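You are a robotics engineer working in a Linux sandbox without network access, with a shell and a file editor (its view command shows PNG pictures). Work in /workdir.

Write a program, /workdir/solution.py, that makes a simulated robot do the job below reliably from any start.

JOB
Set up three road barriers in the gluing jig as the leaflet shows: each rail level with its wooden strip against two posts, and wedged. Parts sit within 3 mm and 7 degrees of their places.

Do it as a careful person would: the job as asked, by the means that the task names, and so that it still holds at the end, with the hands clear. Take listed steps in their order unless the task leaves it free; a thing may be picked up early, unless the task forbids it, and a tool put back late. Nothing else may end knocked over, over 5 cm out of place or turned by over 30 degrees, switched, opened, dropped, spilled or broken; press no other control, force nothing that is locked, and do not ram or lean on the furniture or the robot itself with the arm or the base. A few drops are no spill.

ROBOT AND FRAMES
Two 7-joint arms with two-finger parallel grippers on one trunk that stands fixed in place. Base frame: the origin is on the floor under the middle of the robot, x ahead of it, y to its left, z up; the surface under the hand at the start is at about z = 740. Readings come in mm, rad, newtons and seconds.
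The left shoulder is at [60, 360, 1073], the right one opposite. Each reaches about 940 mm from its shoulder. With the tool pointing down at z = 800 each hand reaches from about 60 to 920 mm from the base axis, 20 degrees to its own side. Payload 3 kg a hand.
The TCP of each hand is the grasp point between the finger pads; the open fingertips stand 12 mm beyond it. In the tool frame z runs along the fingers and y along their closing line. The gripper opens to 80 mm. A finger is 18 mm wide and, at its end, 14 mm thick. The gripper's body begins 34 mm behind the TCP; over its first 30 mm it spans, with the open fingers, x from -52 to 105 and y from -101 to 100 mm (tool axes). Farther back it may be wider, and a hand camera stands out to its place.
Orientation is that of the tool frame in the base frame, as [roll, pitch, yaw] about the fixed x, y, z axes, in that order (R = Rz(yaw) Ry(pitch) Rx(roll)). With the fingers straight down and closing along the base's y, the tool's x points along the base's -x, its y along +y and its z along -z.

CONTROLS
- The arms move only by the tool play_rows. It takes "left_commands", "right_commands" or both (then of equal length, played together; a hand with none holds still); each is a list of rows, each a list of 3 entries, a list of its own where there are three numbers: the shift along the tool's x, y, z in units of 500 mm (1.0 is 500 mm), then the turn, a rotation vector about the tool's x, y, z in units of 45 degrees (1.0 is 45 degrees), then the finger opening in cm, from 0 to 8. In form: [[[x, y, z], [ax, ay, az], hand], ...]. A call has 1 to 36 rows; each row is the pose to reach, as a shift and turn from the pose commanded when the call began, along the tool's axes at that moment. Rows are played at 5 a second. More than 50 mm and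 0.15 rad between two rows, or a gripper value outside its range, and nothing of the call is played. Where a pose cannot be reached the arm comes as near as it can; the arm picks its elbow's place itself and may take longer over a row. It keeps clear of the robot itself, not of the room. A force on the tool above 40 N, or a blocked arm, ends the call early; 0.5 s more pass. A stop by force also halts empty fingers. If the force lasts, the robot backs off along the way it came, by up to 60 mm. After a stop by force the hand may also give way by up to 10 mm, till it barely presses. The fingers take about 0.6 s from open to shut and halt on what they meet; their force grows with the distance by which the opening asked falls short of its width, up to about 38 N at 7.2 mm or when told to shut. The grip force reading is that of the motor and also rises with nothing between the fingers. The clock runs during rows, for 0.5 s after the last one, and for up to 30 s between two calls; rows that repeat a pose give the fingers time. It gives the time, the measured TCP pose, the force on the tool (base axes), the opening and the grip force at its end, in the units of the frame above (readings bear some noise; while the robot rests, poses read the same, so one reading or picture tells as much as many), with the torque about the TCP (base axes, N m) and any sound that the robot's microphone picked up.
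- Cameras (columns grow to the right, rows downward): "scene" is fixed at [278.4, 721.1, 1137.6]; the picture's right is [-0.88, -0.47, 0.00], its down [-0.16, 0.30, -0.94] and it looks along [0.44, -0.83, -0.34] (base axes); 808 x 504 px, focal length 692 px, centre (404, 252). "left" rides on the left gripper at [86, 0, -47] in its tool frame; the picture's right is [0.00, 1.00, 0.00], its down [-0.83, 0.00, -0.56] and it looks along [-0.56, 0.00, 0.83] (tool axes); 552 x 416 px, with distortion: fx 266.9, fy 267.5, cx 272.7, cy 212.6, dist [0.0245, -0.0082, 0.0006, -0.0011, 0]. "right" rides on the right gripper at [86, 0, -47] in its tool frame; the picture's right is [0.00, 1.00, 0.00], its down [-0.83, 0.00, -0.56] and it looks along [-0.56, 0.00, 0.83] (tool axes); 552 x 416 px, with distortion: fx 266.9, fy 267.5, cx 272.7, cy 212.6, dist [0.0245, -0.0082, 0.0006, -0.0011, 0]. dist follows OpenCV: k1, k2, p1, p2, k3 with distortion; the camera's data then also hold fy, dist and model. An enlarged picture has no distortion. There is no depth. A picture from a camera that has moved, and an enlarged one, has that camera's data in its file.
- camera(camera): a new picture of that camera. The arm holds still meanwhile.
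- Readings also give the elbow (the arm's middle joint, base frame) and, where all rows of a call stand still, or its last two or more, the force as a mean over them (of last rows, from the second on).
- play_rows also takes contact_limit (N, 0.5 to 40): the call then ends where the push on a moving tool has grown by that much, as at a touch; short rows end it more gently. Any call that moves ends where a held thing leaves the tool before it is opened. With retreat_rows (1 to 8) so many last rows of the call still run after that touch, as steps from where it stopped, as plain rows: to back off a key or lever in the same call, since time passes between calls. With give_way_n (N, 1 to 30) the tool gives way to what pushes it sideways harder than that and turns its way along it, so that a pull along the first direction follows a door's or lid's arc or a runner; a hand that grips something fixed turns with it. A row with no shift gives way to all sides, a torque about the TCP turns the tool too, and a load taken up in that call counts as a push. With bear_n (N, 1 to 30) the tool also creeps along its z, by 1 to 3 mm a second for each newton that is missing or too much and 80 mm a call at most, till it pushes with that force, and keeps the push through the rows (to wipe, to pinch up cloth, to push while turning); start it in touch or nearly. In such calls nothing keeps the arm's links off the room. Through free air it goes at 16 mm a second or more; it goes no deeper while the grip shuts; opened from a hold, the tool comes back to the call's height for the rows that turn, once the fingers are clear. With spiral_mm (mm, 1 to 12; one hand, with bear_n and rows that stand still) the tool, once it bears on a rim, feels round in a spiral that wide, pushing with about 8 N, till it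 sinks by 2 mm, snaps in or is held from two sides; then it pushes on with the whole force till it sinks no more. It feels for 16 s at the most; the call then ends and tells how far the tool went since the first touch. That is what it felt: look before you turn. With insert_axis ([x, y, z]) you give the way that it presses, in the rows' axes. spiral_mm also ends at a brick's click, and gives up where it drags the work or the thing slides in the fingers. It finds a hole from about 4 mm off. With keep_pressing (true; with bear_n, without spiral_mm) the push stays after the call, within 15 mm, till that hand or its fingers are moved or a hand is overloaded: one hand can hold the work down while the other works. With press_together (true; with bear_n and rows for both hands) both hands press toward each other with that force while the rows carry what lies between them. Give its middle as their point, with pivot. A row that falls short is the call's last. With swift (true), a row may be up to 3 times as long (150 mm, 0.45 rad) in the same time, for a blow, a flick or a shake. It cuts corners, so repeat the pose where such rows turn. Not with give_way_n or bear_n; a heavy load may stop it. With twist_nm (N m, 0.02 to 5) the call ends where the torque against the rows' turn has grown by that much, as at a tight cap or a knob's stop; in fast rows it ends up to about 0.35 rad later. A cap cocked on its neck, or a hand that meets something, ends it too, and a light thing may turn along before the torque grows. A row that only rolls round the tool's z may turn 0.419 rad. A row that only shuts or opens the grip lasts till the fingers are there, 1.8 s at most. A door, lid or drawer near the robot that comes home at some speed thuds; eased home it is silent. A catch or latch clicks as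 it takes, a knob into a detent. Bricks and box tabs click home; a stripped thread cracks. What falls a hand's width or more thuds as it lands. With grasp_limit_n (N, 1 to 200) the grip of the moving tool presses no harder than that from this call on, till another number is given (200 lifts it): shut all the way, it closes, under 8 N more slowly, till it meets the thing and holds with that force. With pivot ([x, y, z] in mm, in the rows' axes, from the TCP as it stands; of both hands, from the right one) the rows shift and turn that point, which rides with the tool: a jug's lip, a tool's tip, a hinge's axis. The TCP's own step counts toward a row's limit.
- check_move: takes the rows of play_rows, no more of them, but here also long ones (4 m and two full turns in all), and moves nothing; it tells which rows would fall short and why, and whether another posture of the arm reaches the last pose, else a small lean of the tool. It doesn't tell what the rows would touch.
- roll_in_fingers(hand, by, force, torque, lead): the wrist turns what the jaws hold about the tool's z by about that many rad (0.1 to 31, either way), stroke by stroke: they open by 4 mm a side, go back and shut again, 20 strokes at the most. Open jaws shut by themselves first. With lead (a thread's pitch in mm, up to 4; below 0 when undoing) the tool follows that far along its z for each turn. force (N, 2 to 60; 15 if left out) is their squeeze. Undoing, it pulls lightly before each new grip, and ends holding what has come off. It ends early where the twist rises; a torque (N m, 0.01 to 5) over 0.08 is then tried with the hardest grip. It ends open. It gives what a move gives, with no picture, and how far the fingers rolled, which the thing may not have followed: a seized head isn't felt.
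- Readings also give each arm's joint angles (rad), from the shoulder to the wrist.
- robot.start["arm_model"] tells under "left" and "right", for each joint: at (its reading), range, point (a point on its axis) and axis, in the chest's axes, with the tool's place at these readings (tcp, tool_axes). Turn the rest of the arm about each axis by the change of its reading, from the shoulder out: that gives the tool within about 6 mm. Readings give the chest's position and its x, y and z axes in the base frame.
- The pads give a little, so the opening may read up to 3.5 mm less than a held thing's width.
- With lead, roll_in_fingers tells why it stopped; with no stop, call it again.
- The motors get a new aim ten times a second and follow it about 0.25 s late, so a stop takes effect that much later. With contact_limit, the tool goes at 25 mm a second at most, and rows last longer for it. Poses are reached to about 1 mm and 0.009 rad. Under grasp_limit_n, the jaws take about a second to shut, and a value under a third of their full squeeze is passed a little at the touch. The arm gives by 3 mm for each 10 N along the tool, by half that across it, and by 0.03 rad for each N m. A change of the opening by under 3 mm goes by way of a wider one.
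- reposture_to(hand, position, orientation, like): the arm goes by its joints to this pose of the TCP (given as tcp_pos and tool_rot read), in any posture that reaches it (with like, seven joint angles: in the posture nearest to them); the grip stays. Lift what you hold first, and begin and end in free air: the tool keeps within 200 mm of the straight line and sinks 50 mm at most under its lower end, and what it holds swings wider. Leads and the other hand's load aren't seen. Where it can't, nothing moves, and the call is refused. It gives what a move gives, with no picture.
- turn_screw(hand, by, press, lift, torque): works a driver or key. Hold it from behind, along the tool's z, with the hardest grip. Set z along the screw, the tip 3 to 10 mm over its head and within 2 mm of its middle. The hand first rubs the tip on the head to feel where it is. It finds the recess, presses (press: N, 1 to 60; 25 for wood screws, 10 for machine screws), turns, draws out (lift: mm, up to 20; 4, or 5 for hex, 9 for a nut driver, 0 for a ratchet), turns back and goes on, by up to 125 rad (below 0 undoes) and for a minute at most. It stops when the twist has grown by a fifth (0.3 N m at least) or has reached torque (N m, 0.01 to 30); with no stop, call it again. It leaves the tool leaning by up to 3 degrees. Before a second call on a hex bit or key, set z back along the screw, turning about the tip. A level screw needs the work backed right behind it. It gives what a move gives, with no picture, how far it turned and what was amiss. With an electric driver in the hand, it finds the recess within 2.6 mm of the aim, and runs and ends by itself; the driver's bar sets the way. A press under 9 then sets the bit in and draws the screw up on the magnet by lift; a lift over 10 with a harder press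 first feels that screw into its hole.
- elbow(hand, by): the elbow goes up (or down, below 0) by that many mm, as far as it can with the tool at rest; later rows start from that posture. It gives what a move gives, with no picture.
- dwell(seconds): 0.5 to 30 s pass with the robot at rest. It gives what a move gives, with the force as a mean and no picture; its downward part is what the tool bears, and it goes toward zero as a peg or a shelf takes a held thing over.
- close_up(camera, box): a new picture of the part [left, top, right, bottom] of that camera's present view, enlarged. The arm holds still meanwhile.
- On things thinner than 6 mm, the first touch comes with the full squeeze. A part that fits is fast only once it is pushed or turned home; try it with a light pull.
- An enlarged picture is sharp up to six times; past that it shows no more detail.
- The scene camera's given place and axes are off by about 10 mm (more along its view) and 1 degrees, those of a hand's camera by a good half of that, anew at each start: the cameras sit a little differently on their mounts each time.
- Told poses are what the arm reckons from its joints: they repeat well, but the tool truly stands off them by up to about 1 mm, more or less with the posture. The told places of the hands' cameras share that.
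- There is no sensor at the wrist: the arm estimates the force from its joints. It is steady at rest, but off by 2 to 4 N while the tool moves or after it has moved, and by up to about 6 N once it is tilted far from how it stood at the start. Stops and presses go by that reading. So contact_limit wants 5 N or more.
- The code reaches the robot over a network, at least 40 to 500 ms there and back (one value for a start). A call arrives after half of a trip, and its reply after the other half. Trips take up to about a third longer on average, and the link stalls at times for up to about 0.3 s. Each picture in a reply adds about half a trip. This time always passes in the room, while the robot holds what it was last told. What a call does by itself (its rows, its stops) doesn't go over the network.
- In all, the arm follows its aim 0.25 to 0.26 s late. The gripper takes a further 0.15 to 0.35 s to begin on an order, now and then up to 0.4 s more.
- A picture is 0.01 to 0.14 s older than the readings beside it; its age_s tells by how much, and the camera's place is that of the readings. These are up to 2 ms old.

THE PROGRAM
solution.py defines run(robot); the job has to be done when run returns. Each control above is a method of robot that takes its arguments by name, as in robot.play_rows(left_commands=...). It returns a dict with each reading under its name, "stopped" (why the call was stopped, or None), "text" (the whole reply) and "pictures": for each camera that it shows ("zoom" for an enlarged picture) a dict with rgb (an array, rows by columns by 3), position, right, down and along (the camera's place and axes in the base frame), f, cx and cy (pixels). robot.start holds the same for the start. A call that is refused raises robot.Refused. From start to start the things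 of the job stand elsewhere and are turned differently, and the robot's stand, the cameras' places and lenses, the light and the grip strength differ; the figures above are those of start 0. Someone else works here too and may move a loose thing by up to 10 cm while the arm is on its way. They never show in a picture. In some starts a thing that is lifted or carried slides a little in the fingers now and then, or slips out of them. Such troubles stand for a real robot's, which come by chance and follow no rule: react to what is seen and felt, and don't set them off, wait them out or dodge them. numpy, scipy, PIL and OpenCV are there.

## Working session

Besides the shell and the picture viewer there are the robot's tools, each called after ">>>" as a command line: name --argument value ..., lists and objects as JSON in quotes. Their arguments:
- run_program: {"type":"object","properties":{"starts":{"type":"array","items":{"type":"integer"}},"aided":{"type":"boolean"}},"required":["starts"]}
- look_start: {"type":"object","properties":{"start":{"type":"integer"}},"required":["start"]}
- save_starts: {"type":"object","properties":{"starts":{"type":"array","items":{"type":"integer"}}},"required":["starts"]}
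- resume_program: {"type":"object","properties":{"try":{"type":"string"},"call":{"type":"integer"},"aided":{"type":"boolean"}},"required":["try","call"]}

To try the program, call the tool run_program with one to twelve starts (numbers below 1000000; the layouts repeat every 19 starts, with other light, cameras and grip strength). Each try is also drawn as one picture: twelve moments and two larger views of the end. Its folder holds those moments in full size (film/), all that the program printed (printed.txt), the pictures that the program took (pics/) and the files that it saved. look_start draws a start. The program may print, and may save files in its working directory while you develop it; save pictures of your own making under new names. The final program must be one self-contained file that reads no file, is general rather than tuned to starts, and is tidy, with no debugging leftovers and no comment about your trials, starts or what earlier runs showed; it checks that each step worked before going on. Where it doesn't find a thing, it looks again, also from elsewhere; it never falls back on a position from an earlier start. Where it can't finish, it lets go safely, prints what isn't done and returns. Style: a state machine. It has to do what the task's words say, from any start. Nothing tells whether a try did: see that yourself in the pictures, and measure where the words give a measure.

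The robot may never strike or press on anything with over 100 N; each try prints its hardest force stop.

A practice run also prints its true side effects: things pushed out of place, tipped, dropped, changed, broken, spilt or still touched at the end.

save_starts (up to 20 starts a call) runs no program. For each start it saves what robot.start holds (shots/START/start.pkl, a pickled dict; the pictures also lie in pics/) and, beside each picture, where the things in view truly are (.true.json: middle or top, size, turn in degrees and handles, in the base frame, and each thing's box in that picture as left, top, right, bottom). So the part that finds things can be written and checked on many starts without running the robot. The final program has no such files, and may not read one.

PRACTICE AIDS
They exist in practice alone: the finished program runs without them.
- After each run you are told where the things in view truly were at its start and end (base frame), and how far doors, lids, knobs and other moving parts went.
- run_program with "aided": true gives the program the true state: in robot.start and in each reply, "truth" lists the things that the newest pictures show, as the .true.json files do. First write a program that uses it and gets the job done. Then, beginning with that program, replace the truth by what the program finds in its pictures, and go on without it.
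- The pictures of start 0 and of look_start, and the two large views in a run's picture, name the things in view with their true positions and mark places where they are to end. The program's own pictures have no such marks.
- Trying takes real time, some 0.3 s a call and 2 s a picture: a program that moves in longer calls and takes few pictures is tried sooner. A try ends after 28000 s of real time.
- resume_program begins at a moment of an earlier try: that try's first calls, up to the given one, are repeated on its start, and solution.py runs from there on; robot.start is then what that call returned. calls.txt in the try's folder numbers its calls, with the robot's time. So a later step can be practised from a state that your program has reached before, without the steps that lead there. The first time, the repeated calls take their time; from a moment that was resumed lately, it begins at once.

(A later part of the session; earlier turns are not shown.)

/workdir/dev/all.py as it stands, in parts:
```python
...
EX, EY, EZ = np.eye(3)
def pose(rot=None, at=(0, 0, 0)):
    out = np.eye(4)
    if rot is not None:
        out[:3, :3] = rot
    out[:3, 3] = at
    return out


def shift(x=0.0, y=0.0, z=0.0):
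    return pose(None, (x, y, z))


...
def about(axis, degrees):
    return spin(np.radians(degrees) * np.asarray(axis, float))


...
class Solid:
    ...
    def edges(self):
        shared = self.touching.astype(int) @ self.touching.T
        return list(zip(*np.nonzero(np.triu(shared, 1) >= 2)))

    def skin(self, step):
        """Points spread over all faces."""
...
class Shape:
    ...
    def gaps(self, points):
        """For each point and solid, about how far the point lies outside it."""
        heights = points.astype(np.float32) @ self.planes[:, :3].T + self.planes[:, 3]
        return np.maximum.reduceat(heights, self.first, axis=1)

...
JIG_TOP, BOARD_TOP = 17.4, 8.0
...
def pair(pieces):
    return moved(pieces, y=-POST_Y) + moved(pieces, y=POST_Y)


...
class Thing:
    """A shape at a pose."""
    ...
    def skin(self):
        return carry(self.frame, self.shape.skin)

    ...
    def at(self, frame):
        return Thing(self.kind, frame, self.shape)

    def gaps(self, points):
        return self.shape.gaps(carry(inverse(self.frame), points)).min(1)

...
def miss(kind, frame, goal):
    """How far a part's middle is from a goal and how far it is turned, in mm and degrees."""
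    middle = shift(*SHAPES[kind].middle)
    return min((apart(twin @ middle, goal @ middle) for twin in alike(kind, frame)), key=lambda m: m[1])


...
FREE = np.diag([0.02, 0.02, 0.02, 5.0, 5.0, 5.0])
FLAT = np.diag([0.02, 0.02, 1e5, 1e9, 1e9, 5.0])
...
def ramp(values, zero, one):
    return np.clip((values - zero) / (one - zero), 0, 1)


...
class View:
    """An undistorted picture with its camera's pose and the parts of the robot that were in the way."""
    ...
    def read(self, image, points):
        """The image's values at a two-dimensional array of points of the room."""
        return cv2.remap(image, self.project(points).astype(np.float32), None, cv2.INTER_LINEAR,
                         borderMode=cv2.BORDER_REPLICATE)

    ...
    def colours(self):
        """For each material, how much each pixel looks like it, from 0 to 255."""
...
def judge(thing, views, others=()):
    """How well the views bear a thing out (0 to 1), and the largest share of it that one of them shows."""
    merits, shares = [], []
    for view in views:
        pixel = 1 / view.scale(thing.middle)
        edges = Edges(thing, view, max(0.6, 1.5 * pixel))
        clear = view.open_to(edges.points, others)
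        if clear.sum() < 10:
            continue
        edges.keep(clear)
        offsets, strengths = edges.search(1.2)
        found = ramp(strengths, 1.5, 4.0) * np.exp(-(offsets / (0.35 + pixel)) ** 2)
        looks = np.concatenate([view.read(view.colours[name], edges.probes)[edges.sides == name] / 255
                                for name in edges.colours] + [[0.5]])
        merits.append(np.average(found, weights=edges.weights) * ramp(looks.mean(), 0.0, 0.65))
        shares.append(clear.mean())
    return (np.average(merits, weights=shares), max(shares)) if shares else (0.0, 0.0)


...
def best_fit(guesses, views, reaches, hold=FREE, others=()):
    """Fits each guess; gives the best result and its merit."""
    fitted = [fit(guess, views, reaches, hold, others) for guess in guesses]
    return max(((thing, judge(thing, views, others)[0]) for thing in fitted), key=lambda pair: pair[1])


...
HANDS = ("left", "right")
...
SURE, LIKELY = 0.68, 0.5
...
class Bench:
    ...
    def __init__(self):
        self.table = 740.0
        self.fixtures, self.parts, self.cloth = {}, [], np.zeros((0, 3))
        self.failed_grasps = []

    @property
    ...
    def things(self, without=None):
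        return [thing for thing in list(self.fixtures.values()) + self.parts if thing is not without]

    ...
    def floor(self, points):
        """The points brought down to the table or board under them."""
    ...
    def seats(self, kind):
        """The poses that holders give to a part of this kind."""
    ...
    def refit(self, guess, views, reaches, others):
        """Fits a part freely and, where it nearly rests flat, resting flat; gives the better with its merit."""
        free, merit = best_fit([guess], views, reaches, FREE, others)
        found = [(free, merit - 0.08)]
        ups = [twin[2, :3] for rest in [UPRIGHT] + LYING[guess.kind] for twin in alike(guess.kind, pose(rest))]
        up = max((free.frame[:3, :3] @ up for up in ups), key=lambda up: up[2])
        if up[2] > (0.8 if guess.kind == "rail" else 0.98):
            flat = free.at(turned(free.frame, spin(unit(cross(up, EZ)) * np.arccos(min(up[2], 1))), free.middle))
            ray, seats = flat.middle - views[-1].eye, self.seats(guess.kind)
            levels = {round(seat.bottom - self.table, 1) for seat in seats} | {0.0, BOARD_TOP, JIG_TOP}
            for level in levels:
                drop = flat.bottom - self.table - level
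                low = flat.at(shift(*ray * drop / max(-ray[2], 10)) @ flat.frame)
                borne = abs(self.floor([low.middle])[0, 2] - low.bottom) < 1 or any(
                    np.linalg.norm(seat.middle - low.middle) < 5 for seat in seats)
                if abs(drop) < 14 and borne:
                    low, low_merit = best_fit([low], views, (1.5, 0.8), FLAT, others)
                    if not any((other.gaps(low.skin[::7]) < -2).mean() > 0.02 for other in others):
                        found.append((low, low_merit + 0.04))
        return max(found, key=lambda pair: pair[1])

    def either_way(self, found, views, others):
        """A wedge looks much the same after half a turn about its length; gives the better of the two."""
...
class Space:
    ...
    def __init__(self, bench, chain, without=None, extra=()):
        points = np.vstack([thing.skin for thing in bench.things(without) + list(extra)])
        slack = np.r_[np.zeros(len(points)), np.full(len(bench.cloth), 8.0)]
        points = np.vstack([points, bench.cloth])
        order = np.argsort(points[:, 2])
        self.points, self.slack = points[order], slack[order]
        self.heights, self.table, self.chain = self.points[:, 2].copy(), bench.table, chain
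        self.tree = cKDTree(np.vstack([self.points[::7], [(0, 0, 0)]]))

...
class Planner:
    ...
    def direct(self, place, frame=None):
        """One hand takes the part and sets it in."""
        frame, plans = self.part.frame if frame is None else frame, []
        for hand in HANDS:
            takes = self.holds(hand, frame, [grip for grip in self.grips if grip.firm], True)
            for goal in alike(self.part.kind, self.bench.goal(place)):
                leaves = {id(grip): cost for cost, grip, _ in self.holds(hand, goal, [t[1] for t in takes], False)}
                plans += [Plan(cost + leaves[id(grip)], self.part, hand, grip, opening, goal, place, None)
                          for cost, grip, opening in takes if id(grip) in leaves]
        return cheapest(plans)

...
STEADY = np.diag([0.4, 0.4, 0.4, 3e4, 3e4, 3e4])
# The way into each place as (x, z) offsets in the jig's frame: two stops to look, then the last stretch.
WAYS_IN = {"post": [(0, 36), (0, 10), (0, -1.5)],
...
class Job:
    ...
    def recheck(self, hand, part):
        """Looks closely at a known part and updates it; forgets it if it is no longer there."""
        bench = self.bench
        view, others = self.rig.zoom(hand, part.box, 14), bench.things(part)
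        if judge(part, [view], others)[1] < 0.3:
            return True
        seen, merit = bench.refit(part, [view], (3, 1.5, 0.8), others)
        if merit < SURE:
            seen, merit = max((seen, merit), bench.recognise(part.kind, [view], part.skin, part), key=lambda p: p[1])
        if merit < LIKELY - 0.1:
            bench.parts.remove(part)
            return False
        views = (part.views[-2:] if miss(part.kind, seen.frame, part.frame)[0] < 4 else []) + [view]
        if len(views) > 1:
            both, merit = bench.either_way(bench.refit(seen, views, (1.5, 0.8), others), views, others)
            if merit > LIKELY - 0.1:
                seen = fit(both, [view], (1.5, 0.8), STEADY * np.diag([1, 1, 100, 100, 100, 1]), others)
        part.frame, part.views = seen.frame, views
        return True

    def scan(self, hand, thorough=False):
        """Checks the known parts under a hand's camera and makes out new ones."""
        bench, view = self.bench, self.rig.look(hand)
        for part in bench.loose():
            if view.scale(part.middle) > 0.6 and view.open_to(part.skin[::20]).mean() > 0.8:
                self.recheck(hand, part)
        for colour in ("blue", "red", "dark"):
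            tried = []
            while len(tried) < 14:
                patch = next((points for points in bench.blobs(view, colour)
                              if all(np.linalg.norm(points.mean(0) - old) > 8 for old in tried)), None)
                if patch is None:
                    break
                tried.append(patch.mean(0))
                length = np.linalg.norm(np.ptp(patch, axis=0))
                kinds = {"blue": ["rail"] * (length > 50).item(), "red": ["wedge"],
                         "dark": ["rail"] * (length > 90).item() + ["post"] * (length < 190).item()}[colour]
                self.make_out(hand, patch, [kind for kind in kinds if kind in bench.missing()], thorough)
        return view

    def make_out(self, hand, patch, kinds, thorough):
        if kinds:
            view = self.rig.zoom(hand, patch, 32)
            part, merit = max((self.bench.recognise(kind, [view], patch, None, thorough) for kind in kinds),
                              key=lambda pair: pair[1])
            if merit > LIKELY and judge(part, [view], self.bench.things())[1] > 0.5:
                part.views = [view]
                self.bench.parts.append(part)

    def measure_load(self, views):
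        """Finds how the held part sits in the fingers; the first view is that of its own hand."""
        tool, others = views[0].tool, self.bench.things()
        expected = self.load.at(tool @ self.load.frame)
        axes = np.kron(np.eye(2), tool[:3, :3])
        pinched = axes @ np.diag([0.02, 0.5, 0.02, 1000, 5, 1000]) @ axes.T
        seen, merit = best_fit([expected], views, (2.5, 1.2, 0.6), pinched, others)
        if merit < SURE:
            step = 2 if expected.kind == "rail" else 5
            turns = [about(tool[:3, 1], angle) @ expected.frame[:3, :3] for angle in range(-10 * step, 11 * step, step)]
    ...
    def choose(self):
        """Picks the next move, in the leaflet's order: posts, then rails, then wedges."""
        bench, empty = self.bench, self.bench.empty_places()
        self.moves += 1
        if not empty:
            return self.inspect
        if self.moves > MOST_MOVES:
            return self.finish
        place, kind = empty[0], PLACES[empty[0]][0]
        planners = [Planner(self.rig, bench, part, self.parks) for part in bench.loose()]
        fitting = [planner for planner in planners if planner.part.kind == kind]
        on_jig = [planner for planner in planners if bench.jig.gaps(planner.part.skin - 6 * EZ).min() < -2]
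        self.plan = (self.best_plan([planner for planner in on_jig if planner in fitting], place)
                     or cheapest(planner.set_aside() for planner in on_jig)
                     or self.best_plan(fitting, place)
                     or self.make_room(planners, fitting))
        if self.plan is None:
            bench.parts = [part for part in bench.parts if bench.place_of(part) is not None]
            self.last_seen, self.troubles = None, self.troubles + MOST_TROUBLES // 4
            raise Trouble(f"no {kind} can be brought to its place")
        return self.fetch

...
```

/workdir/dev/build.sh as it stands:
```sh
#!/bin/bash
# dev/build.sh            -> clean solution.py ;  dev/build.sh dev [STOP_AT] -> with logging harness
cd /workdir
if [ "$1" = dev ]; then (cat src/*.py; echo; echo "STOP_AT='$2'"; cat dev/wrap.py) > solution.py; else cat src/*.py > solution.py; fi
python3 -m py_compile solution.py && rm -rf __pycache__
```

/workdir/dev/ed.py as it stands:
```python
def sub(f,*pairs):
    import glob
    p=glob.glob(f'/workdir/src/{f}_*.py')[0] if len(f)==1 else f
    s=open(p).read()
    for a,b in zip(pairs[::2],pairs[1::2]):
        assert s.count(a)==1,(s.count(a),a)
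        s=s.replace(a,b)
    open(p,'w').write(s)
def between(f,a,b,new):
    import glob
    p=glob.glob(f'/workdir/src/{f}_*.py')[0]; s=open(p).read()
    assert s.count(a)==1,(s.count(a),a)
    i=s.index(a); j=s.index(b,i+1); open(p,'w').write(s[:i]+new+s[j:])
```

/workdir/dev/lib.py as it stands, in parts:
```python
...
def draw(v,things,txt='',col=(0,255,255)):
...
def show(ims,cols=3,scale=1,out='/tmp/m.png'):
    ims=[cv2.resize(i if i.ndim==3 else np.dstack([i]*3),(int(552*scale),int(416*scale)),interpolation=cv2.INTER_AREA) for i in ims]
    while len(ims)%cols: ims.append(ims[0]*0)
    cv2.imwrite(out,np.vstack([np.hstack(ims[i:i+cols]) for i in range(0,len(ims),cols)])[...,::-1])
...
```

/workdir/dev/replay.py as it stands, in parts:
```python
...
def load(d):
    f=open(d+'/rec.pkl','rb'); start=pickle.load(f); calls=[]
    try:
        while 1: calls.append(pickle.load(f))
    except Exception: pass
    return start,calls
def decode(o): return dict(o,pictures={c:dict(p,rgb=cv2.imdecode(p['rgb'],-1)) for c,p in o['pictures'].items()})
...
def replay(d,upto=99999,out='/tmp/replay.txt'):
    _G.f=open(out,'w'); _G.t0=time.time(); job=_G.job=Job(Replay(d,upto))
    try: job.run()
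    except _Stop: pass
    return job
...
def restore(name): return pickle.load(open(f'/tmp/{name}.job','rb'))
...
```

View /tmp/m.png

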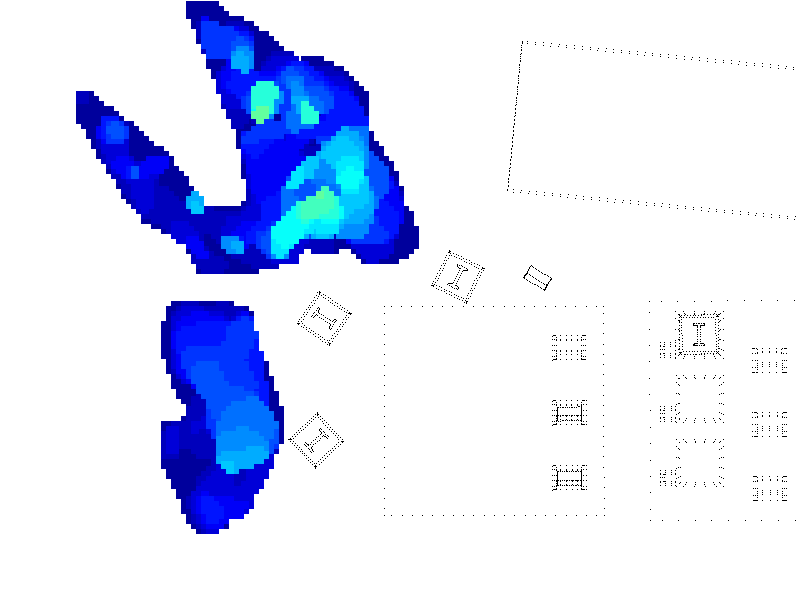

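```bash
cd /workdir; export OMP_NUM_THREADS=1; cat > /tmp/t.py <<'E'
exec(open('/workdir/dev/replay.py').read())
job=restore('s8')
start,calls=load('runs/011_start8')
def view(n):
    name,k,o=calls[n-1]; o=decode(o); h=k['camera']; p=o['pictures'].get('zoom') or o['pictures'][h]
    return View(p,h,job.rig.mounts[h],job.rig.casts[h],[])
ims=[]
b=job.bench; b.parts=[p for p in b.parts if p.kind!='rail']
for n,mid,til,yaw in ((188,(636.1,65.2,750.4),0,-269.7),(207,(637.9,-199.9,749.5),0,-88.5),(246,(631.3,-187.1,760.6),-90,-269.8),(211,(477.5,-261.1,743.2),-90,-3.7)):
    v=view(n); t,m=best_fit([Thing('rail',pose(about(EZ,yaw)@about(EY,til),mid))],[v],(2,1,.6),FREE,b.things())
    ims.append(draw(v,[t],'%.2f %.2f'%judge(t,[v],b.things()))); ims.append(np.dstack([v.colours[c] for c in ('wood','dark','blue')]))
show(ims,4,.7)
E
rm -f /tmp/m.png; time python3 /tmp/t.py
```

```text
  0 1798027109      <module> 0.51 rail [636.2  65.  750.5] tilt 2.3 yaw 89.4 moved 0.2 2.5
  0 1798027109      <module> 0.64 rail [ 637.9 -199.6  749.2] tilt 11.2 yaw -88.7 moved 0.4 11.3
  0 1798027109      <module> 0.45 rail [ 631.1 -187.4  761.3] tilt 97.1 yaw -269.8 moved 0.7 7.1
  0 1798027109      <module> 0.94 rail [ 477.5 -261.3  743.6] tilt 88.0 yaw -3.7 moved 0.5 2.0
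real	0m1.666s
user	0m1.439s
sys	0m0.224s
```

View /tmp/m.png

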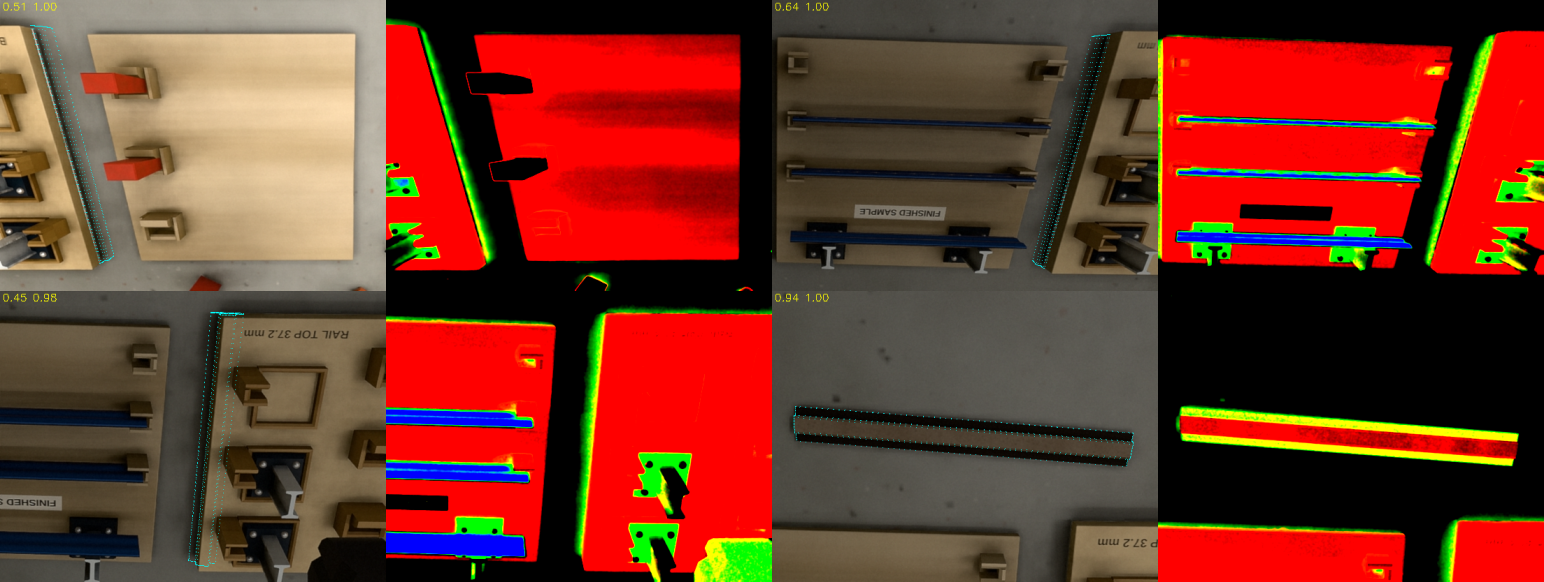

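```bash
cd /workdir; export OMP_NUM_THREADS=1; cat > /tmp/e.py <<'E'
exec(open('/workdir/dev/ed.py').read())
sub('c','''        looks = np.concatenate([view.read(view.colours[name], edges.probes)[edges.sides == name] / 255
                                for name in edges.colours] + [[0.5]])
        merits.append(np.average(found, weights=edges.weights) * ramp(looks.mean(), 0.0, 0.65))
''','''        looks = min(np.r_[view.read(view.colours[name], edges.probes)[edges.sides == name] / 255, [0.7] * 12].mean()
                    for name in edges.colours)
        merits.append(np.average(found, weights=edges.weights) * ramp(looks, 0.05, 0.65))
''')
between('f','''            ray, seats = flat.middle''','''        return max(found, key=lambda pair: pair[1])

    def either''','''            ray, seats = flat.middle - views[-1].eye, self.seats(guess.kind)
            on_edge = guess.kind == "rail" and abs(flat.frame[2, 2]) > 0.5
            levels = {round(seat.bottom - self.table, 1) for seat in seats} | {0.0, BOARD_TOP, JIG_TOP}
            for level in levels:
                drop = flat.bottom - self.table - level
                low = flat.at(shift(*ray * drop / max(-ray[2], 10)) @ flat.frame)
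                seated = any(np.linalg.norm((seat.middle - low.middle) * (1, 1, 5)) < 5 for seat in seats)
                borne = abs(self.floor([low.middle])[0, 2] - low.bottom) < 1 and not on_edge
                if abs(drop) < 14 and (seated or borne):
                    low, low_merit = best_fit([low], views, (1.5, 0.8), FLAT, others)
                    if seated or not any((other.gaps(low.skin[::7]) < -2).mean() > 0.02 for other in others):
                        found.append((low, low_merit + 0.04))
''')
sub('f','''        self.failed_grasps = []
''','''        self.cloth_give, self.failed_grasps = 6.0, []
''')
sub('g','np.full(len(bench.cloth), 8.0)','np.full(len(bench.cloth), bench.cloth_give)')
between('h','''        views = (part.views[-2:] if''','''    def scan(''','''        views = [view]
        if part.views and miss(part.kind, seen.frame, part.frame)[0] < 15:
            more = part.views[-2:] + views
            both = bench.either_way(max((bench.refit(guess, more, (3, 1.5, 0.8), others) for guess in (part, seen)),
                                        key=lambda pair: pair[1]), more, others)[0]
            placed, placed_merit = best_fit([both], views, (1.5, 0.8), SLIDING, others)
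            if placed_merit > merit - 0.15:
                seen, views = placed, more
        part.frame, part.views = seen.frame, views
        return True

''')
sub('h','''# The way into each''','''SLIDING = np.diag([0.4, 0.4, 400, 3e7, 3e7, 3e4])
# The way into each''','''            if merit > LIKELY and judge(part''','''            least = SURE if part and part.kind == "rail" and colour == "dark" and not thorough else LIKELY
            if merit > least and judge(part''','''self.make_out(hand, patch, [kind''','''self.make_out(hand, patch, colour, [kind''','def make_out(self, hand, patch, kinds','def make_out(self, hand, patch, colour, kinds',
'''        for hand in HANDS:
            for x, y in spots:''','''        for hand in HANDS[::-1]:
            for x, y in spots:''','''            self.last_seen, self.troubles = None''','''            bench.cloth_give += 20
            self.last_seen, self.troubles = None''')
E
python3 /tmp/e.py; dev/build.sh dev
cat > dev/brief.sh <<'E'
#!/bin/bash
# brief.sh runs/xxx [from] [to] : log without the chatter
awk -v a=${2:-0} -v b=${3:-99999} '$1+0>=a && $1+0<=b || $1!~/^[0-9]+$/' $1/log.txt | grep -v -E 'register 0\.[6-9]|sight_j|END|mount|CHOOSE|VERIFY|SET_IN' | sed -E 's/stopped in row ([0-9]+) \([a-z ]+\): the force on the tool changed */TOUCH\1 /; s/ +/ /g; s/\[ /[/g; s/ \]/]/g' | cut -c1-200
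E
chmod +x dev/brief.sh
```

```text
(no output)
```

>>> run_program --starts '[8]' --aided true

```text
start 8: the program ran to its end; ended at 989 s after 622 calls; force stops 1, the hardest at 40 N; side effects: none; picture: runs/012_start8/film.png
truly, at the start (base frame, mm): gluing jig middle [640.0, -70.0, 763.0], turned -90.0 degrees; large barrier post middle [506.0, 349.0, 759.0], turned 82.0 degrees; large barrier post middle [570.0, 203.0, 767.0], turned -93.0 degrees; large barrier rail middle [477.0, -262.0, 743.0], turned -94.0 degrees; red wedge middle [573.0, 130.0, 774.0], turned -90.0 degrees; large barrier post middle [611.0, 382.0, 759.0], turned -137.0 degrees; large barrier post middle [645.0, 236.0, 767.0], turned 35.0 degrees; large barrier rail middle [603.0, -345.0, 764.0], turned -91.0 degrees; red wedge middle [638.0, 130.0, 774.0], turned -90.0 degrees; large barrier post middle [733.0, 376.0, 759.0], turned -34.0 degrees; large barrier post middle [775.0, 242.0, 759.0], turned -116.0 degrees; large barrier rail middle [648.0, -346.0, 764.0], turned -91.0 degrees; red wedge middle [774.0, 161.0, 766.0], turned -121.0 degrees; finished sample barrier middle [721.0, -347.0, 767.0], turned -91.0 degrees; rail board middle [643.0, -345.0, 754.0], turned -91.0 degrees; post board middle [640.0, 205.0, 755.0], turned -90.0 degrees
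truly, at the end (base frame, mm): gluing jig middle [640.0, -69.0, 763.0], turned -90.0 degrees; large barrier post middle [588.0, 0.0, 776.0], turned -90.0 degrees; large barrier post middle [717.0, -139.0, 776.0], turned -90.0 degrees; large barrier rail middle [573.0, -69.0, 784.0], turned -90.0 degrees; red wedge middle [562.0, -70.0, 783.0], turned -91.0 degrees; large barrier post middle [652.0, -140.0, 776.0], turned 90.0 degrees; large barrier post middle [652.0, 1.0, 776.0], turned -90.0 degrees; large barrier rail middle [701.0, -69.0, 784.0], turned -90.0 degrees; red wedge middle [626.0, -69.0, 783.0], turned -90.0 degrees; large barrier post middle [716.0, 0.0, 776.0], turned -90.0 degrees; large barrier post middle [589.0, -140.0, 776.0], turned 90.0 degrees; large barrier rail middle [637.0, -70.0, 784.0], turned -90.0 degrees; red wedge middle [690.0, -70.0, 783.0], turned -90.0 degrees; rail board middle [643.0, -345.0, 754.0], turned -91.0 degrees; green rag middle [627.0, 476.0, 761.0], its own corners [[631.0, 537.0, 742.0], [545.0, 501.0, 742.0], [701.0, 497.0, 764.0], [729.0, 489.0, 741.0]], 24% lying open; post board middle [640.0, 205.0, 755.0], turned -90.0 degrees
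Not done: 1 of 3 rails are not in place.
real s 890 troubles 10
```

```bash
cd /workdir; grep -E '^ *[0-9]+ +[0-9]+ (FETCH|TROUBLE|HAND|SET_DOWN|SURVEY|SEARCH|INSPECT|UNLOAD|PUT|CALIB)' runs/012_start8/log.txt | sed -E 's/ +/ /g; s/\| true.*cost/cost/' | cut -c1-170
```

```text
 0 0 CALIBRATE
 40 48 SURVEY
 76 98 FETCH right post [569.3 204.2 766.6] tilt 0.0 yaw -2.9 cost 3 grip [ 0. 0. 34.] w22 open 36 lean 0 place 0 goal [ 716. -139. 757.]
102 129 FETCH left post [732.4 376.1 758.6] tilt 0.0 yaw 55.8 cost 3 grip [ 0. 0. 34.] w22 open 36 lean 0 place 1 goal [716. 1. 757.]
125 179 FETCH left post [610.6 384.4 758.6] tilt 0.0 yaw -226.6 cost 3 grip [ 0. 0. 34.] w22 open 36 lean 0 place 2 goal [ 652. -139. 757.]
149 207 FETCH left post [644.4 237.6 766.6] tilt 0.0 yaw -234.5 cost 3 grip [ 0. 0. 34.] w22 open 36 lean 0 place 3 goal [652. 1. 757.]
171 234 FETCH left post [772.4 243.4 760.6] tilt 0.9 yaw -206.3 cost 3 grip [ 0. 0. 34.] w22 open 36 lean 1 place 4 goal [ 588. -140. 757.]
195 263 FETCH left post [505.2 349.7 758.6] tilt 0.0 yaw -187.4 cost 4 grip [ 0. 0. 34.] w22 open 36 lean 0 place 5 goal [588. 0. 757.]
219 293 FETCH right rail [ 648.4 -344.6 764.5] tilt 0.0 yaw -1.1 cost 4 grip [ 0. -34. 5.] w7 open 21 lean 0 place 6 goal [701. -69. 784.]
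228 307 TROUBLE the right arm was stopped: stopped in row 8 (right hand): the held thing left the tool; the commanded pose is now the measured one
231 309 SEARCH
235 315 FETCH right rail [ 602.5 -343.9 764.5] tilt 0.0 yaw -1.2 cost 6 grip [ 0. -34. 5.] w7 open 21 lean 0 place 6 goal [701. -69. 784.]
237 320 FETCH right rail [ 603. -342. 760.5] tilt 5.1 yaw -1.2 cost 13 grip [ 0. -34. 10.] w7 open 21 lean 5 place 6 goal [701. -69. 784.]
261 354 FETCH right rail [ 653.7 -297.5 751.3] tilt 90.0 yaw -201.7 cost 41 grip [-12. 38. 0.] w21 open 35 lean 0 place 7 goal [637. -69. 784.] HANDOVER
268 364 HAND_OVER
296 403 FETCH left rail [ 476.9 -263.1 743.3] tilt 90.0 yaw -183.8 cost 51 grip [ 9. -38. 0.] w21 open 35 lean 0 place 8 goal [573. -70. 784.] HANDOVER
303 413 HAND_OVER
343 465 FETCH left wedge [772.6 162.8 766. ] tilt 0.0 yaw -31.7 cost 4 grip [-7. 0. 52.] w24 open 38 lean 0 place 9 goal [698. -69. 757.]
366 491 FETCH left wedge [636.9 131.3 774. ] tilt 0.0 yaw 0.4 cost 3 grip [-7. 0. 52.] w24 open 38 lean 0 place 10 goal [634. -69. 757.]
388 515 FETCH left wedge [572.1 130.9 774. ] tilt 0.0 yaw 0.1 cost 4 grip [-7. 0. 52.] w24 open 38 lean 0 place 11 goal [570. -70. 757.]
410 539 INSPECT
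415 545 SEARCH
429 565 SURVEY
493 670 TROUBLE no rail can be brought to its place
493 670 SURVEY
556 778 TROUBLE no rail can be brought to its place
556 778 SURVEY
621 884 TROUBLE no rail can be brought to its place
621 884 UNLOAD
```

```bash
cd /workdir; dev/brief.sh runs/012_start8 219 430 | cut -c1-150
```

```text
219 291 verify 0.82 post [588.2 0.4 775.9] tilt 0.1 yaw 0.2 | true d 0.5 tilt 0 yaw 0.0 moved 0.4 0.1
219 293 FETCH right rail [648.4 -344.6 764.5] tilt 0.0 yaw -1.1 | true d 1.5 tilt 0 yaw -1.0 cost 4 grip [0. -34. 5.] w7 open 21 lean 0 place 6 goal [
222 299 recognise rail at [648. -345. 764.]: 0.61 rail [648.9 -343.5 760.8] tilt 5.6 yaw -1.1 | true d 4.2 tilt 0 yaw -1.0
222 299 recheck 0.52 rail [648.2 -344.2 764.5] tilt 0.0 yaw -1.2 | true d 1.9 tilt 0 yaw -1.0 moved 0.5 0.1
222 299 recheck True 0.52 rail [648.2 -344.2 764.5] tilt 0.0 yaw -1.2 | true d 1.9 tilt 0 yaw -1.0
223 300 grip right 20.6 -> 20.8 F [-0.7 0.7 2.6]
224 302 feel right False short [-0.1 -0.6 0.4] F [-1. 1. 1.6] w 20.8
225 303 grip right 0.0 -> 5.9 F [-1.3 1.2 3.1]
226 304 feel right False short [-0.6 -0.5 -0.1] F [-2.2 0.1 0.3] w 5.9
228 307 TROUBLE the right arm was stopped: stopped in row 8 (right hand): the held thing left the tool; the commanded pose is now the measured one
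228 307 RECOVER
229 307 grip right 8.0 -> 8.1 F [-1.5 0. 0.7]
230 308 feel right False short [-1.6 -2.7 -0.2] F [-1.8 -0.2 1.6] w 8.1
231 309 SEARCH
234 312 recheck 0.86 rail [602.5 -343.9 764.5] tilt 0.0 yaw -1.2 | true d 1.3 tilt 0 yaw -1.0 moved 0.3 0.1
234 312 recheck True 0.86 rail [602.5 -343.9 764.5] tilt 0.0 yaw -1.2 | true d 1.3 tilt 0 yaw -1.0
235 314 recognise rail at [653. -300. 752.]: 0.87 rail [653.7 -297.5 751.3] tilt 90.0 yaw -201.7 | true d 0.9 tilt 90 yaw -22.0
235 315 FETCH right rail [602.5 -343.9 764.5] tilt 0.0 yaw -1.2 | true d 1.3 tilt 0 yaw -1.0 cost 6 grip [0. -34. 5.] w7 open 21 lean 0 place 6 goal [
237 319 recognise rail at [602. -344. 764.]: 0.69 rail [603. -342. 760.5] tilt 5.1 yaw -1.2 | true d 4.7 tilt 0 yaw -1.0
237 319 recheck 0.52 rail [602.3 -343.7 766.2] tilt 0.4 yaw -1.3 | true d 2.6 tilt 0 yaw -1.0 moved 0.1 0.0
237 319 recheck True 0.77 rail [603. -342. 760.5] tilt 5.1 yaw -1.2 | true d 4.7 tilt 0 yaw -1.0
237 320 FETCH right rail [603. -342. 760.5] tilt 5.1 yaw -1.2 | true d 4.7 tilt 0 yaw -1.0 cost 13 grip [0. -34. 10.] w7 open 21 lean 5 place 6 goal [
239 323 recheck 0.85 rail [602.9 -343. 763.1] tilt 4.6 yaw -1.3 | true d 2.4 tilt 0 yaw -1.0 moved 0.1 0.0
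239 323 recheck True 0.85 rail [602.9 -343. 763.1] tilt 4.6 yaw -1.3 | true d 2.4 tilt 0 yaw -1.0
240 324 grip right 20.6 -> 21.1 F [-2. 1.4 1.5]
241 325 feel right False short [-0.1 -0.8 0.5] F [-3.3 1. 1.4] w 21.1
242 327 grip right 0.0 -> 5.9 F [-1.7 -0.3 1.3]
243 328 feel right False short [-0.4 -0.8 -0.2] F [-2.8 0.1 -0.4] w 5.9
247 333 measure_load 0.79 rail [699.9 -70.5 833.6] tilt 1.8 yaw 0.3 | true d 0.8 tilt 1 yaw 0.0 moved 2.1 1.8
248 334 feel right False short [-0.1 -0.5 -0.7] F [-0.9 0.1 1.2] w 5.9
250 336 measure_load 0.77 rail [700.6 -69.4 803.8] tilt 0.4 yaw -0.2 | true d 1.0 tilt 1 yaw 0.0 moved 0.2 0.3
251 338 feel right TOUCH4 short [0.1 -0.2 7.] F [-3.5 0.6 1.8] w 5.9
253 341 feel right False short [-0.3 -0.2 1.4] F [-2.3 0.9 4.3] w 5.9
255 343 measure_load 0.69 rail [701.4 -68.6 784.1] tilt 0.2 yaw 0.2 | true d 0.5 tilt 2 yaw 0.0 moved 0.3 0.3
256 345 grip right 13.8 -> 13.9 F [-0.3 1.3 1.5]
257 345 feel right False short [0.4 0.2 -0.1] F [-0.9 -0.4 -0.4] w 13.9
261 349 verify 0.75 rail [701.2 -68.5 784.3] tilt 0.1 yaw 0.2 | true d 0.6 tilt 2 yaw 0.0 moved 0.8 0.1
261 354 FETCH right rail [653.7 -297.5 751.3] tilt 90.0 yaw -201.7 | true d 0.9 tilt 90 yaw -22.0 cost 41 grip [-12. 38. 0.] w21 open 35 lean 0 place 
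263 358 recheck 0.86 rail [653.6 -297.1 751.3] tilt 90.0 yaw -201.7 | true d 1.1 tilt 90 yaw -22.0 moved 0.1 0.0
263 358 recheck True 0.86 rail [653.6 -297.1 751.3] tilt 90.0 yaw -201.7 | true d 1.1 tilt 90 yaw -22.0
264 359 grip right 35.0 -> 35.0 F [0. 0.9 2.]
265 361 feel right False short [-0.5 -0.1 -0.1] F [-0.8 -1.4 4.7] w 35.0
266 362 grip right 0.0 -> 20.8 F [-0.7 0.7 1.9]
267 363 feel right False short [-0.6 0.2 0.] F [-1.2 -0.2 0.5] w 19.8
268 364 HAND_OVER
270 367 measure_load 0.68 rail [480.4 4.5 890.7] tilt 135.0 yaw -179.5 | true d 1.7 tilt 45 yaw 0.0 moved 4.1 0.6
274 372 measure_load 0.64 rail [480.8 4. 890.5] tilt 135.7 yaw -179.8 | true d 1.9 tilt 45 yaw 0.0 moved 0.3 0.9
274 372 measure_load 0.64 rail [480.8 4. 890.4] tilt 136.4 yaw -179.8 | true d 1.9 tilt 45 yaw 0.0 moved 0.1 0.6
275 374 grip left 24.0 -> 24.2 F [1.3 0.3 0.5]
276 375 feel left False short [0.3 0.2 0.2] F [2.1 0.1 1.7] w 24.2
277 377 grip left 0.0 -> 5.9 F [2.1 -0.1 1.6]
278 378 grip right 40.0 -> 39.7 F [1.1 0.3 0.4]
284 387 measure_load 0.87 rail [636.4 -70.6 831.7] tilt 179.8 yaw -180.1 | true d 0.9 tilt 1 yaw 0.0 moved 2.1 0.3
285 389 feel left False short [0.2 -0.1 -0.1] F [0.3 0.2 1.4] w 5.9
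287 391 measure_load 0.83 rail [635.7 -69.2 803.5] tilt 179.5 yaw -180.0 | true d 0.7 tilt 1 yaw 0.0 moved 0.2 0.2
288 393 feel left False short [0.5 -0.4 1.4] F [-1.3 2.1 5.5] w 5.9
290 394 measure_load 0.80 rail [637.3 -70. 784.2] tilt 179.6 yaw -179.9 | true d 0.3 tilt 2 yaw 0.0 moved 0.6 0.5
291 396 grip left 13.8 -> 13.9 F [0.5 0.7 0.7]
292 397 feel left False short [-0.5 0.2 -0.8] F [0.5 -0.2 -0.5] w 13.9
296 400 verify 0.84 rail [637.3 -69.7 784.1] tilt 179.6 yaw -179.7 | true d 0.4 tilt 2 yaw 0.0 moved 0.4 0.4
296 403 FETCH left rail [476.9 -263.1 743.3] tilt 90.0 yaw -183.8 | true d 1.2 tilt 90 yaw -4.0 cost 51 grip [9. -38. 0.] w21 open 35 lean 0 place 8 g
298 407 recheck 0.95 rail [476.6 -262.4 743.3] tilt 90.0 yaw -183.6 | true d 0.7 tilt 90 yaw -4.0 moved 0.3 0.1
298 407 recheck True 0.95 rail [476.6 -262.4 743.3] tilt 90.0 yaw -183.6 | true d 0.7 tilt 90 yaw -4.0
299 408 grip left 35.0 -> 34.7 F [-0.2 0.6 1.4]
300 410 feel left TOUCH8 short [0.2 0.1 3.] F [-0.6 1.7 1.6] w 34.7
301 411 grip left 0.0 -> 19.8 F [-0.5 1.3 1.2]
302 412 feel left False short [0.5 0. -0.6] F [0.2 0.3 0.2] w 19.8
303 413 HAND_OVER
305 415 measure_load 0.86 rail [460.5 -3.1 847.4] tilt 135.0 yaw -181.8 | true d 2.0 tilt 45 yaw -2.0 moved 2.3 2.6
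310 422 measure_load 0.50 rail [461.5 -2.6 847.9] tilt 135.8 yaw -182.4 | true d 0.6 tilt 45 yaw -2.0 moved 1.0 1.1
310 422 measure_load 0.63 rail [461.5 -3.1 847.9] tilt 135.1 yaw -181.6 | true d 0.5 tilt 45 yaw -2.0 moved 0.5 1.2
311 424 grip right 24.0 -> 23.9 F [0.1 -0.9 0.8]
312 425 feel right False short [-0.8 -0.4 0.2] F [-1.6 -1.4 0.7] w 23.9
313 426 grip right 0.0 -> 5.9 F [-1.2 -1.2 0.6]
314 428 grip left 40.0 -> 39.7 F [0.8 1.3 1.4]
320 436 measure_load 0.80 rail [571.7 -69. 831.6] tilt 179.5 yaw -179.9 | true d 0.7 tilt 1 yaw 0.0 moved 1.2 0.7
321 437 feel right False short [-0. -0.6 0.2] F [-0.9 1.8 2.] w 5.9
323 439 measure_load 0.85 rail [572.3 -69.6 804.3] tilt 179.7 yaw -179.9 | true d 0.7 tilt 1 yaw 0.0 moved 0.1 0.3
324 441 feel right TOUCH4 short [-0.1 0.1 7.] F [-1.3 0.5 2.9] w 5.9
326 445 feel right False short [-0.7 0.1 1.2] F [-1.6 -0.2 4.5] w 5.9
328 447 measure_load 0.72 rail [573.4 -68.9 784.3] tilt 178.4 yaw -179.9 | true d 0.5 tilt 1 yaw 0.0 moved 0.5 1.8
329 449 feel right False short [-0.3 0.1 -0.3] F [-2.5 -0.9 0.5] w 5.9
331 451 measure_load 0.84 rail [573.6 -69. 824.2] tilt 179.4 yaw -179.9 | true d 0.5 tilt 1 yaw 0.0 moved 0.3 1.1
332 453 feel right False short [-0.2 -1. 0.3] F [-1.6 0. 0.5] w 5.9
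334 455 measure_load 0.87 rail [572. -70.1 804.7] tilt 179.2 yaw -179.9 | true d 0.8 tilt 2 yaw 0.0 moved 0.1 0.7
335 457 feel right TOUCH4 short [-0.4 -0.3 1.1] F [0.2 0. 1.9] w 5.9
337 458 measure_load 0.73 rail [573.5 -70. 783.9] tilt 180.0 yaw -180.1 | true d 1.1 tilt 1 yaw 0.0 moved 1.0 0.0
338 460 grip right 13.8 -> 13.9 F [-0.4 1.3 2.2]
339 461 feel right False short [0.2 0.2 -0.1] F [-1.2 0.5 1.9] w 13.9
343 464 verify 0.74 rail [573.2 -69. 784.2] tilt 179.8 yaw -180.0 | true d 0.3 tilt 1 yaw 0.0 moved 0.6 0.2
343 465 FETCH left wedge [772.6 162.8 766.] tilt 0.0 yaw -31.7 | true d 2.2 tilt 0 yaw -31.0 cost 4 grip [-7. 0. 52.] w24 open 38 lean 0 place 9 goal 
346 469 recheck 0.88 wedge [773.6 160.6 766.] tilt 0.0 yaw -31.7 | true d 0.5 tilt 0 yaw -31.0 moved 2.0 0.0
346 469 recheck True 0.88 wedge [773.6 160.6 766.] tilt 0.0 yaw -31.7 | true d 0.5 tilt 0 yaw -31.0
347 470 grip left 38.0 -> 38.4 F [1. 0.3 0.5]
348 472 feel left False short [0.3 0.1 0.7] F [1.3 -0.3 1.1] w 38.4
349 473 grip left 0.0 -> 23.2 F [1.5 -0.2 1.1]
350 474 feel left False short [-0.1 0.3 0.1] F [1.2 0.1 0.1] w 23.2
354 479 measure_load 0.83 wedge [688.7 -68.9 849.] tilt 0.8 yaw 0.1 | true d 1.0 tilt 0 yaw 0.0 moved 0.9 0.8
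355 480 feel left False short [-0.6 0.1 1.] F [1. 0.7 1.3] w 23.2
357 482 measure_load 0.80 wedge [689. -69.1 809.] tilt 0.8 yaw 0.5 | true d 1.0 tilt 0 yaw 0.0 moved 0.9 0.5
358 483 feel left False short [0.3 -0.1 3.] F [-1.8 1.7 6.] w 23.2
360 485 measure_load 0.88 wedge [690.2 -69.5 782.9] tilt 4.1 yaw 0.1 | true d 0.9 tilt 1 yaw 0.0 moved 0.3 4.1
361 487 grip left 31.1 -> 31.3 F [-0.3 0.3 0.4]
362 488 feel left False short [0. 0.5 -0.4] F [0.2 0.8 0.9] w 31.3
366 491 verify 0.92 wedge [690.1 -69.7 782.7] tilt 0.1 yaw 0.2 | true d 0.5 tilt 0 yaw 0.0 moved 1.1 0.1
366 491 FETCH left wedge [636.9 131.3 774.] tilt 0.0 yaw 0.4 | true d 1.7 tilt 0 yaw 0.0 cost 3 grip [-7. 0. 52.] w24 open 38 lean 0 place 10 goal [63
368 494 recheck 0.91 wedge [638.1 129.4 772.2] tilt 0.1 yaw -0.1 | true d 1.9 tilt 0 yaw 0.0 moved 0.1 0.0
368 494 recheck True 0.91 wedge [638.1 129.4 772.2] tilt 0.1 yaw -0.1 | true d 1.9 tilt 0 yaw 0.0
369 494 grip left 38.0 -> 38.8 F [0.4 0.7 0.5]
370 496 feel left False short [0.5 -0.3 0.3] F [0.4 -0.6 1.4] w 38.8
371 497 grip left 0.0 -> 23.6 F [0.9 0.2 1.]
372 498 feel left False short [0.2 -0.3 -0.3] F [1.2 -0.1 1.8] w 23.6
376 502 measure_load 0.79 wedge [624.3 -69.4 849.4] tilt 1.2 yaw 0.6 | true d 0.9 tilt 1 yaw 1.0 moved 2.7 1.3
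377 504 feel left False short [-0. 0.6 0.5] F [0.6 -0.2 1.6] w 23.6
379 506 measure_load 0.85 wedge [625.4 -68.7 809.4] tilt 0.8 yaw 0.7 | true d 1.5 tilt 1 yaw 0.0 moved 0.1 0.8
380 507 feel left False short [0.5 -0.1 3.4] F [-0.5 0.9 7.2] w 23.6
382 509 measure_load 0.88 wedge [626.6 -69.2 783.1] tilt 3.8 yaw 0.3 | true d 0.5 tilt 1 yaw 0.0 moved 0.4 3.8
383 511 grip left 27.6 -> 27.6 F [0.9 -0.1 0.9]
384 512 feel left False short [0. 0.1 -0.1] F [-0.5 0.1 -0.7] w 27.6
388 515 verify 0.92 wedge [626.1 -69.4 782.8] tilt 0.1 yaw 0.3 | true d 0.4 tilt 0 yaw 0.0 moved 0.9 0.2
388 515 FETCH left wedge [572.1 130.9 774.] tilt 0.0 yaw 0.1 | true d 1.3 tilt 0 yaw 0.0 cost 4 grip [-7. 0. 52.] w24 open 38 lean 0 place 11 goal [57
390 518 recheck 0.88 wedge [572.9 129.3 772.3] tilt 0.2 yaw 0.1 | true d 1.8 tilt 0 yaw 0.0 moved 0.1 0.0
390 518 recheck True 0.88 wedge [572.9 129.3 772.3] tilt 0.2 yaw 0.1 | true d 1.8 tilt 0 yaw 0.0
391 518 grip left 38.0 -> 38.4 F [0.8 -0.1 1.4]
392 520 feel left False short [0.2 0.4 -0.2] F [-0.1 1.6 1.6] w 38.4
393 521 grip left 0.0 -> 23.6 F [0. 1.7 2.1]
394 523 feel left False short [0.3 0.4 -0.7] F [0.9 1.3 0.] w 23.6
398 527 measure_load 0.79 wedge [560.6 -69.2 849.2] tilt 0.8 yaw 0.1 | true d 0.5 tilt 1 yaw 0.0 moved 2.0 0.7
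399 529 feel left False short [0.1 0. -0.5] F [-0.3 -0.1 1.1] w 23.6
401 530 measure_load 0.81 wedge [561.1 -69.5 809.7] tilt 0.9 yaw 0.5 | true d 0.9 tilt 0 yaw 0.0 moved 1.0 0.5
402 532 feel left False short [0.2 -0.2 3.2] F [-0.6 1. 7.2] w 23.6
404 534 measure_load 0.89 wedge [562.3 -69.9 783.] tilt 3.0 yaw -0.2 | true d 0.7 tilt 0 yaw -1.0 moved 0.7 3.0
405 535 grip left 27.6 -> 27.6 F [0.7 0.5 1.8]
406 536 feel left False short [0.8 -0.7 0.8] F [0.1 0. 1.3] w 27.6
410 539 verify 0.93 wedge [562.2 -69.9 782.7] tilt 0.2 yaw 0.0 | true d 0.4 tilt 0 yaw -1.0 moved 1.0 0.3
410 539 INSPECT
415 544 look_over_jig 0.70 post [716.3 -138.7 776.4] tilt 0.1 yaw 0.2 | true d 0.9 tilt 0 yaw 0.0 moved 0.7 0.1
415 544 look_over_jig 0.69 post [715.5 0.3 777.] tilt 0.1 yaw 0.2 | true d 1.2 tilt 0 yaw 0.0 moved 1.2 0.1
415 545 look_over_jig 0.68 post [652. -139.6 776.2] tilt 0.2 yaw 0.2 | true d 0.5 tilt 0 yaw 180.0 moved 0.4 0.2
415 545 look_over_jig 0.65 post [651.7 0.9 776.5] tilt 0.1 yaw 0.3 | true d 0.6 tilt 0 yaw 0.0 moved 0.6 0.2
415 545 look_over_jig 0.71 post [588.5 -139.5 776.1] tilt 0.2 yaw 0.2 | true d 0.7 tilt 0 yaw 180.0 moved 0.3 0.2
415 545 look_over_jig 0.68 post [588. 0.4 776.3] tilt 0.4 yaw 0.5 | true d 0.5 tilt 0 yaw 0.0 moved 0.3 0.5
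415 545 look_over_jig 0.39 rail [701.2 -68.9 783.7] tilt 0.4 yaw 0.2 | true d 0.4 tilt 0 yaw 0.0 moved 0.5 0.4
415 545 look_over_jig 0.77 rail [637.2 -69.9 784.] tilt 0.1 yaw 0.2 | true d 0.3 tilt 0 yaw 0.0 moved 0.5 0.1
415 545 look_over_jig 0.71 rail [573.2 -69.2 784.8] tilt 0.4 yaw 0.2 | true d 0.8 tilt 0 yaw 0.0 moved 0.8 0.4
415 545 look_over_jig 0.86 wedge [690.1 -69.6 782.5] tilt 0.1 yaw 0.2 | true d 0.6 tilt 0 yaw 0.0 moved 1.2 0.1
415 545 look_over_jig 0.86 wedge [626.3 -69.2 782.8] tilt 0.0 yaw 0.2 | true d 0.4 tilt 0 yaw 0.0 moved 0.8 0.1
415 545 look_over_jig 0.78 wedge [562.5 -69.9 782.6] tilt 0.3 yaw -0.1 | true d 0.6 tilt 0 yaw -1.0 moved 0.8 0.4
415 545 SEARCH
418 548 recognise rail at [853. 291. 752.]: 0.04 rail [900.4 317.1 743.3] tilt 90.0 yaw -251.8 | true d 436.5 tilt 0 yaw 0.0
422 554 recognise rail at [833. 284. 752.]: 0.06 rail [838.1 299.5 743.3] tilt 90.0 yaw -252.7 | true d 395.3 tilt 0 yaw 0.0
426 560 recognise rail at [839. 279. 752.]: 0.04 rail [886.5 313.4 743.3] tilt 90.0 yaw -70.7 | true d 426.9 tilt 0 yaw 0.0
429 565 SURVEY
```

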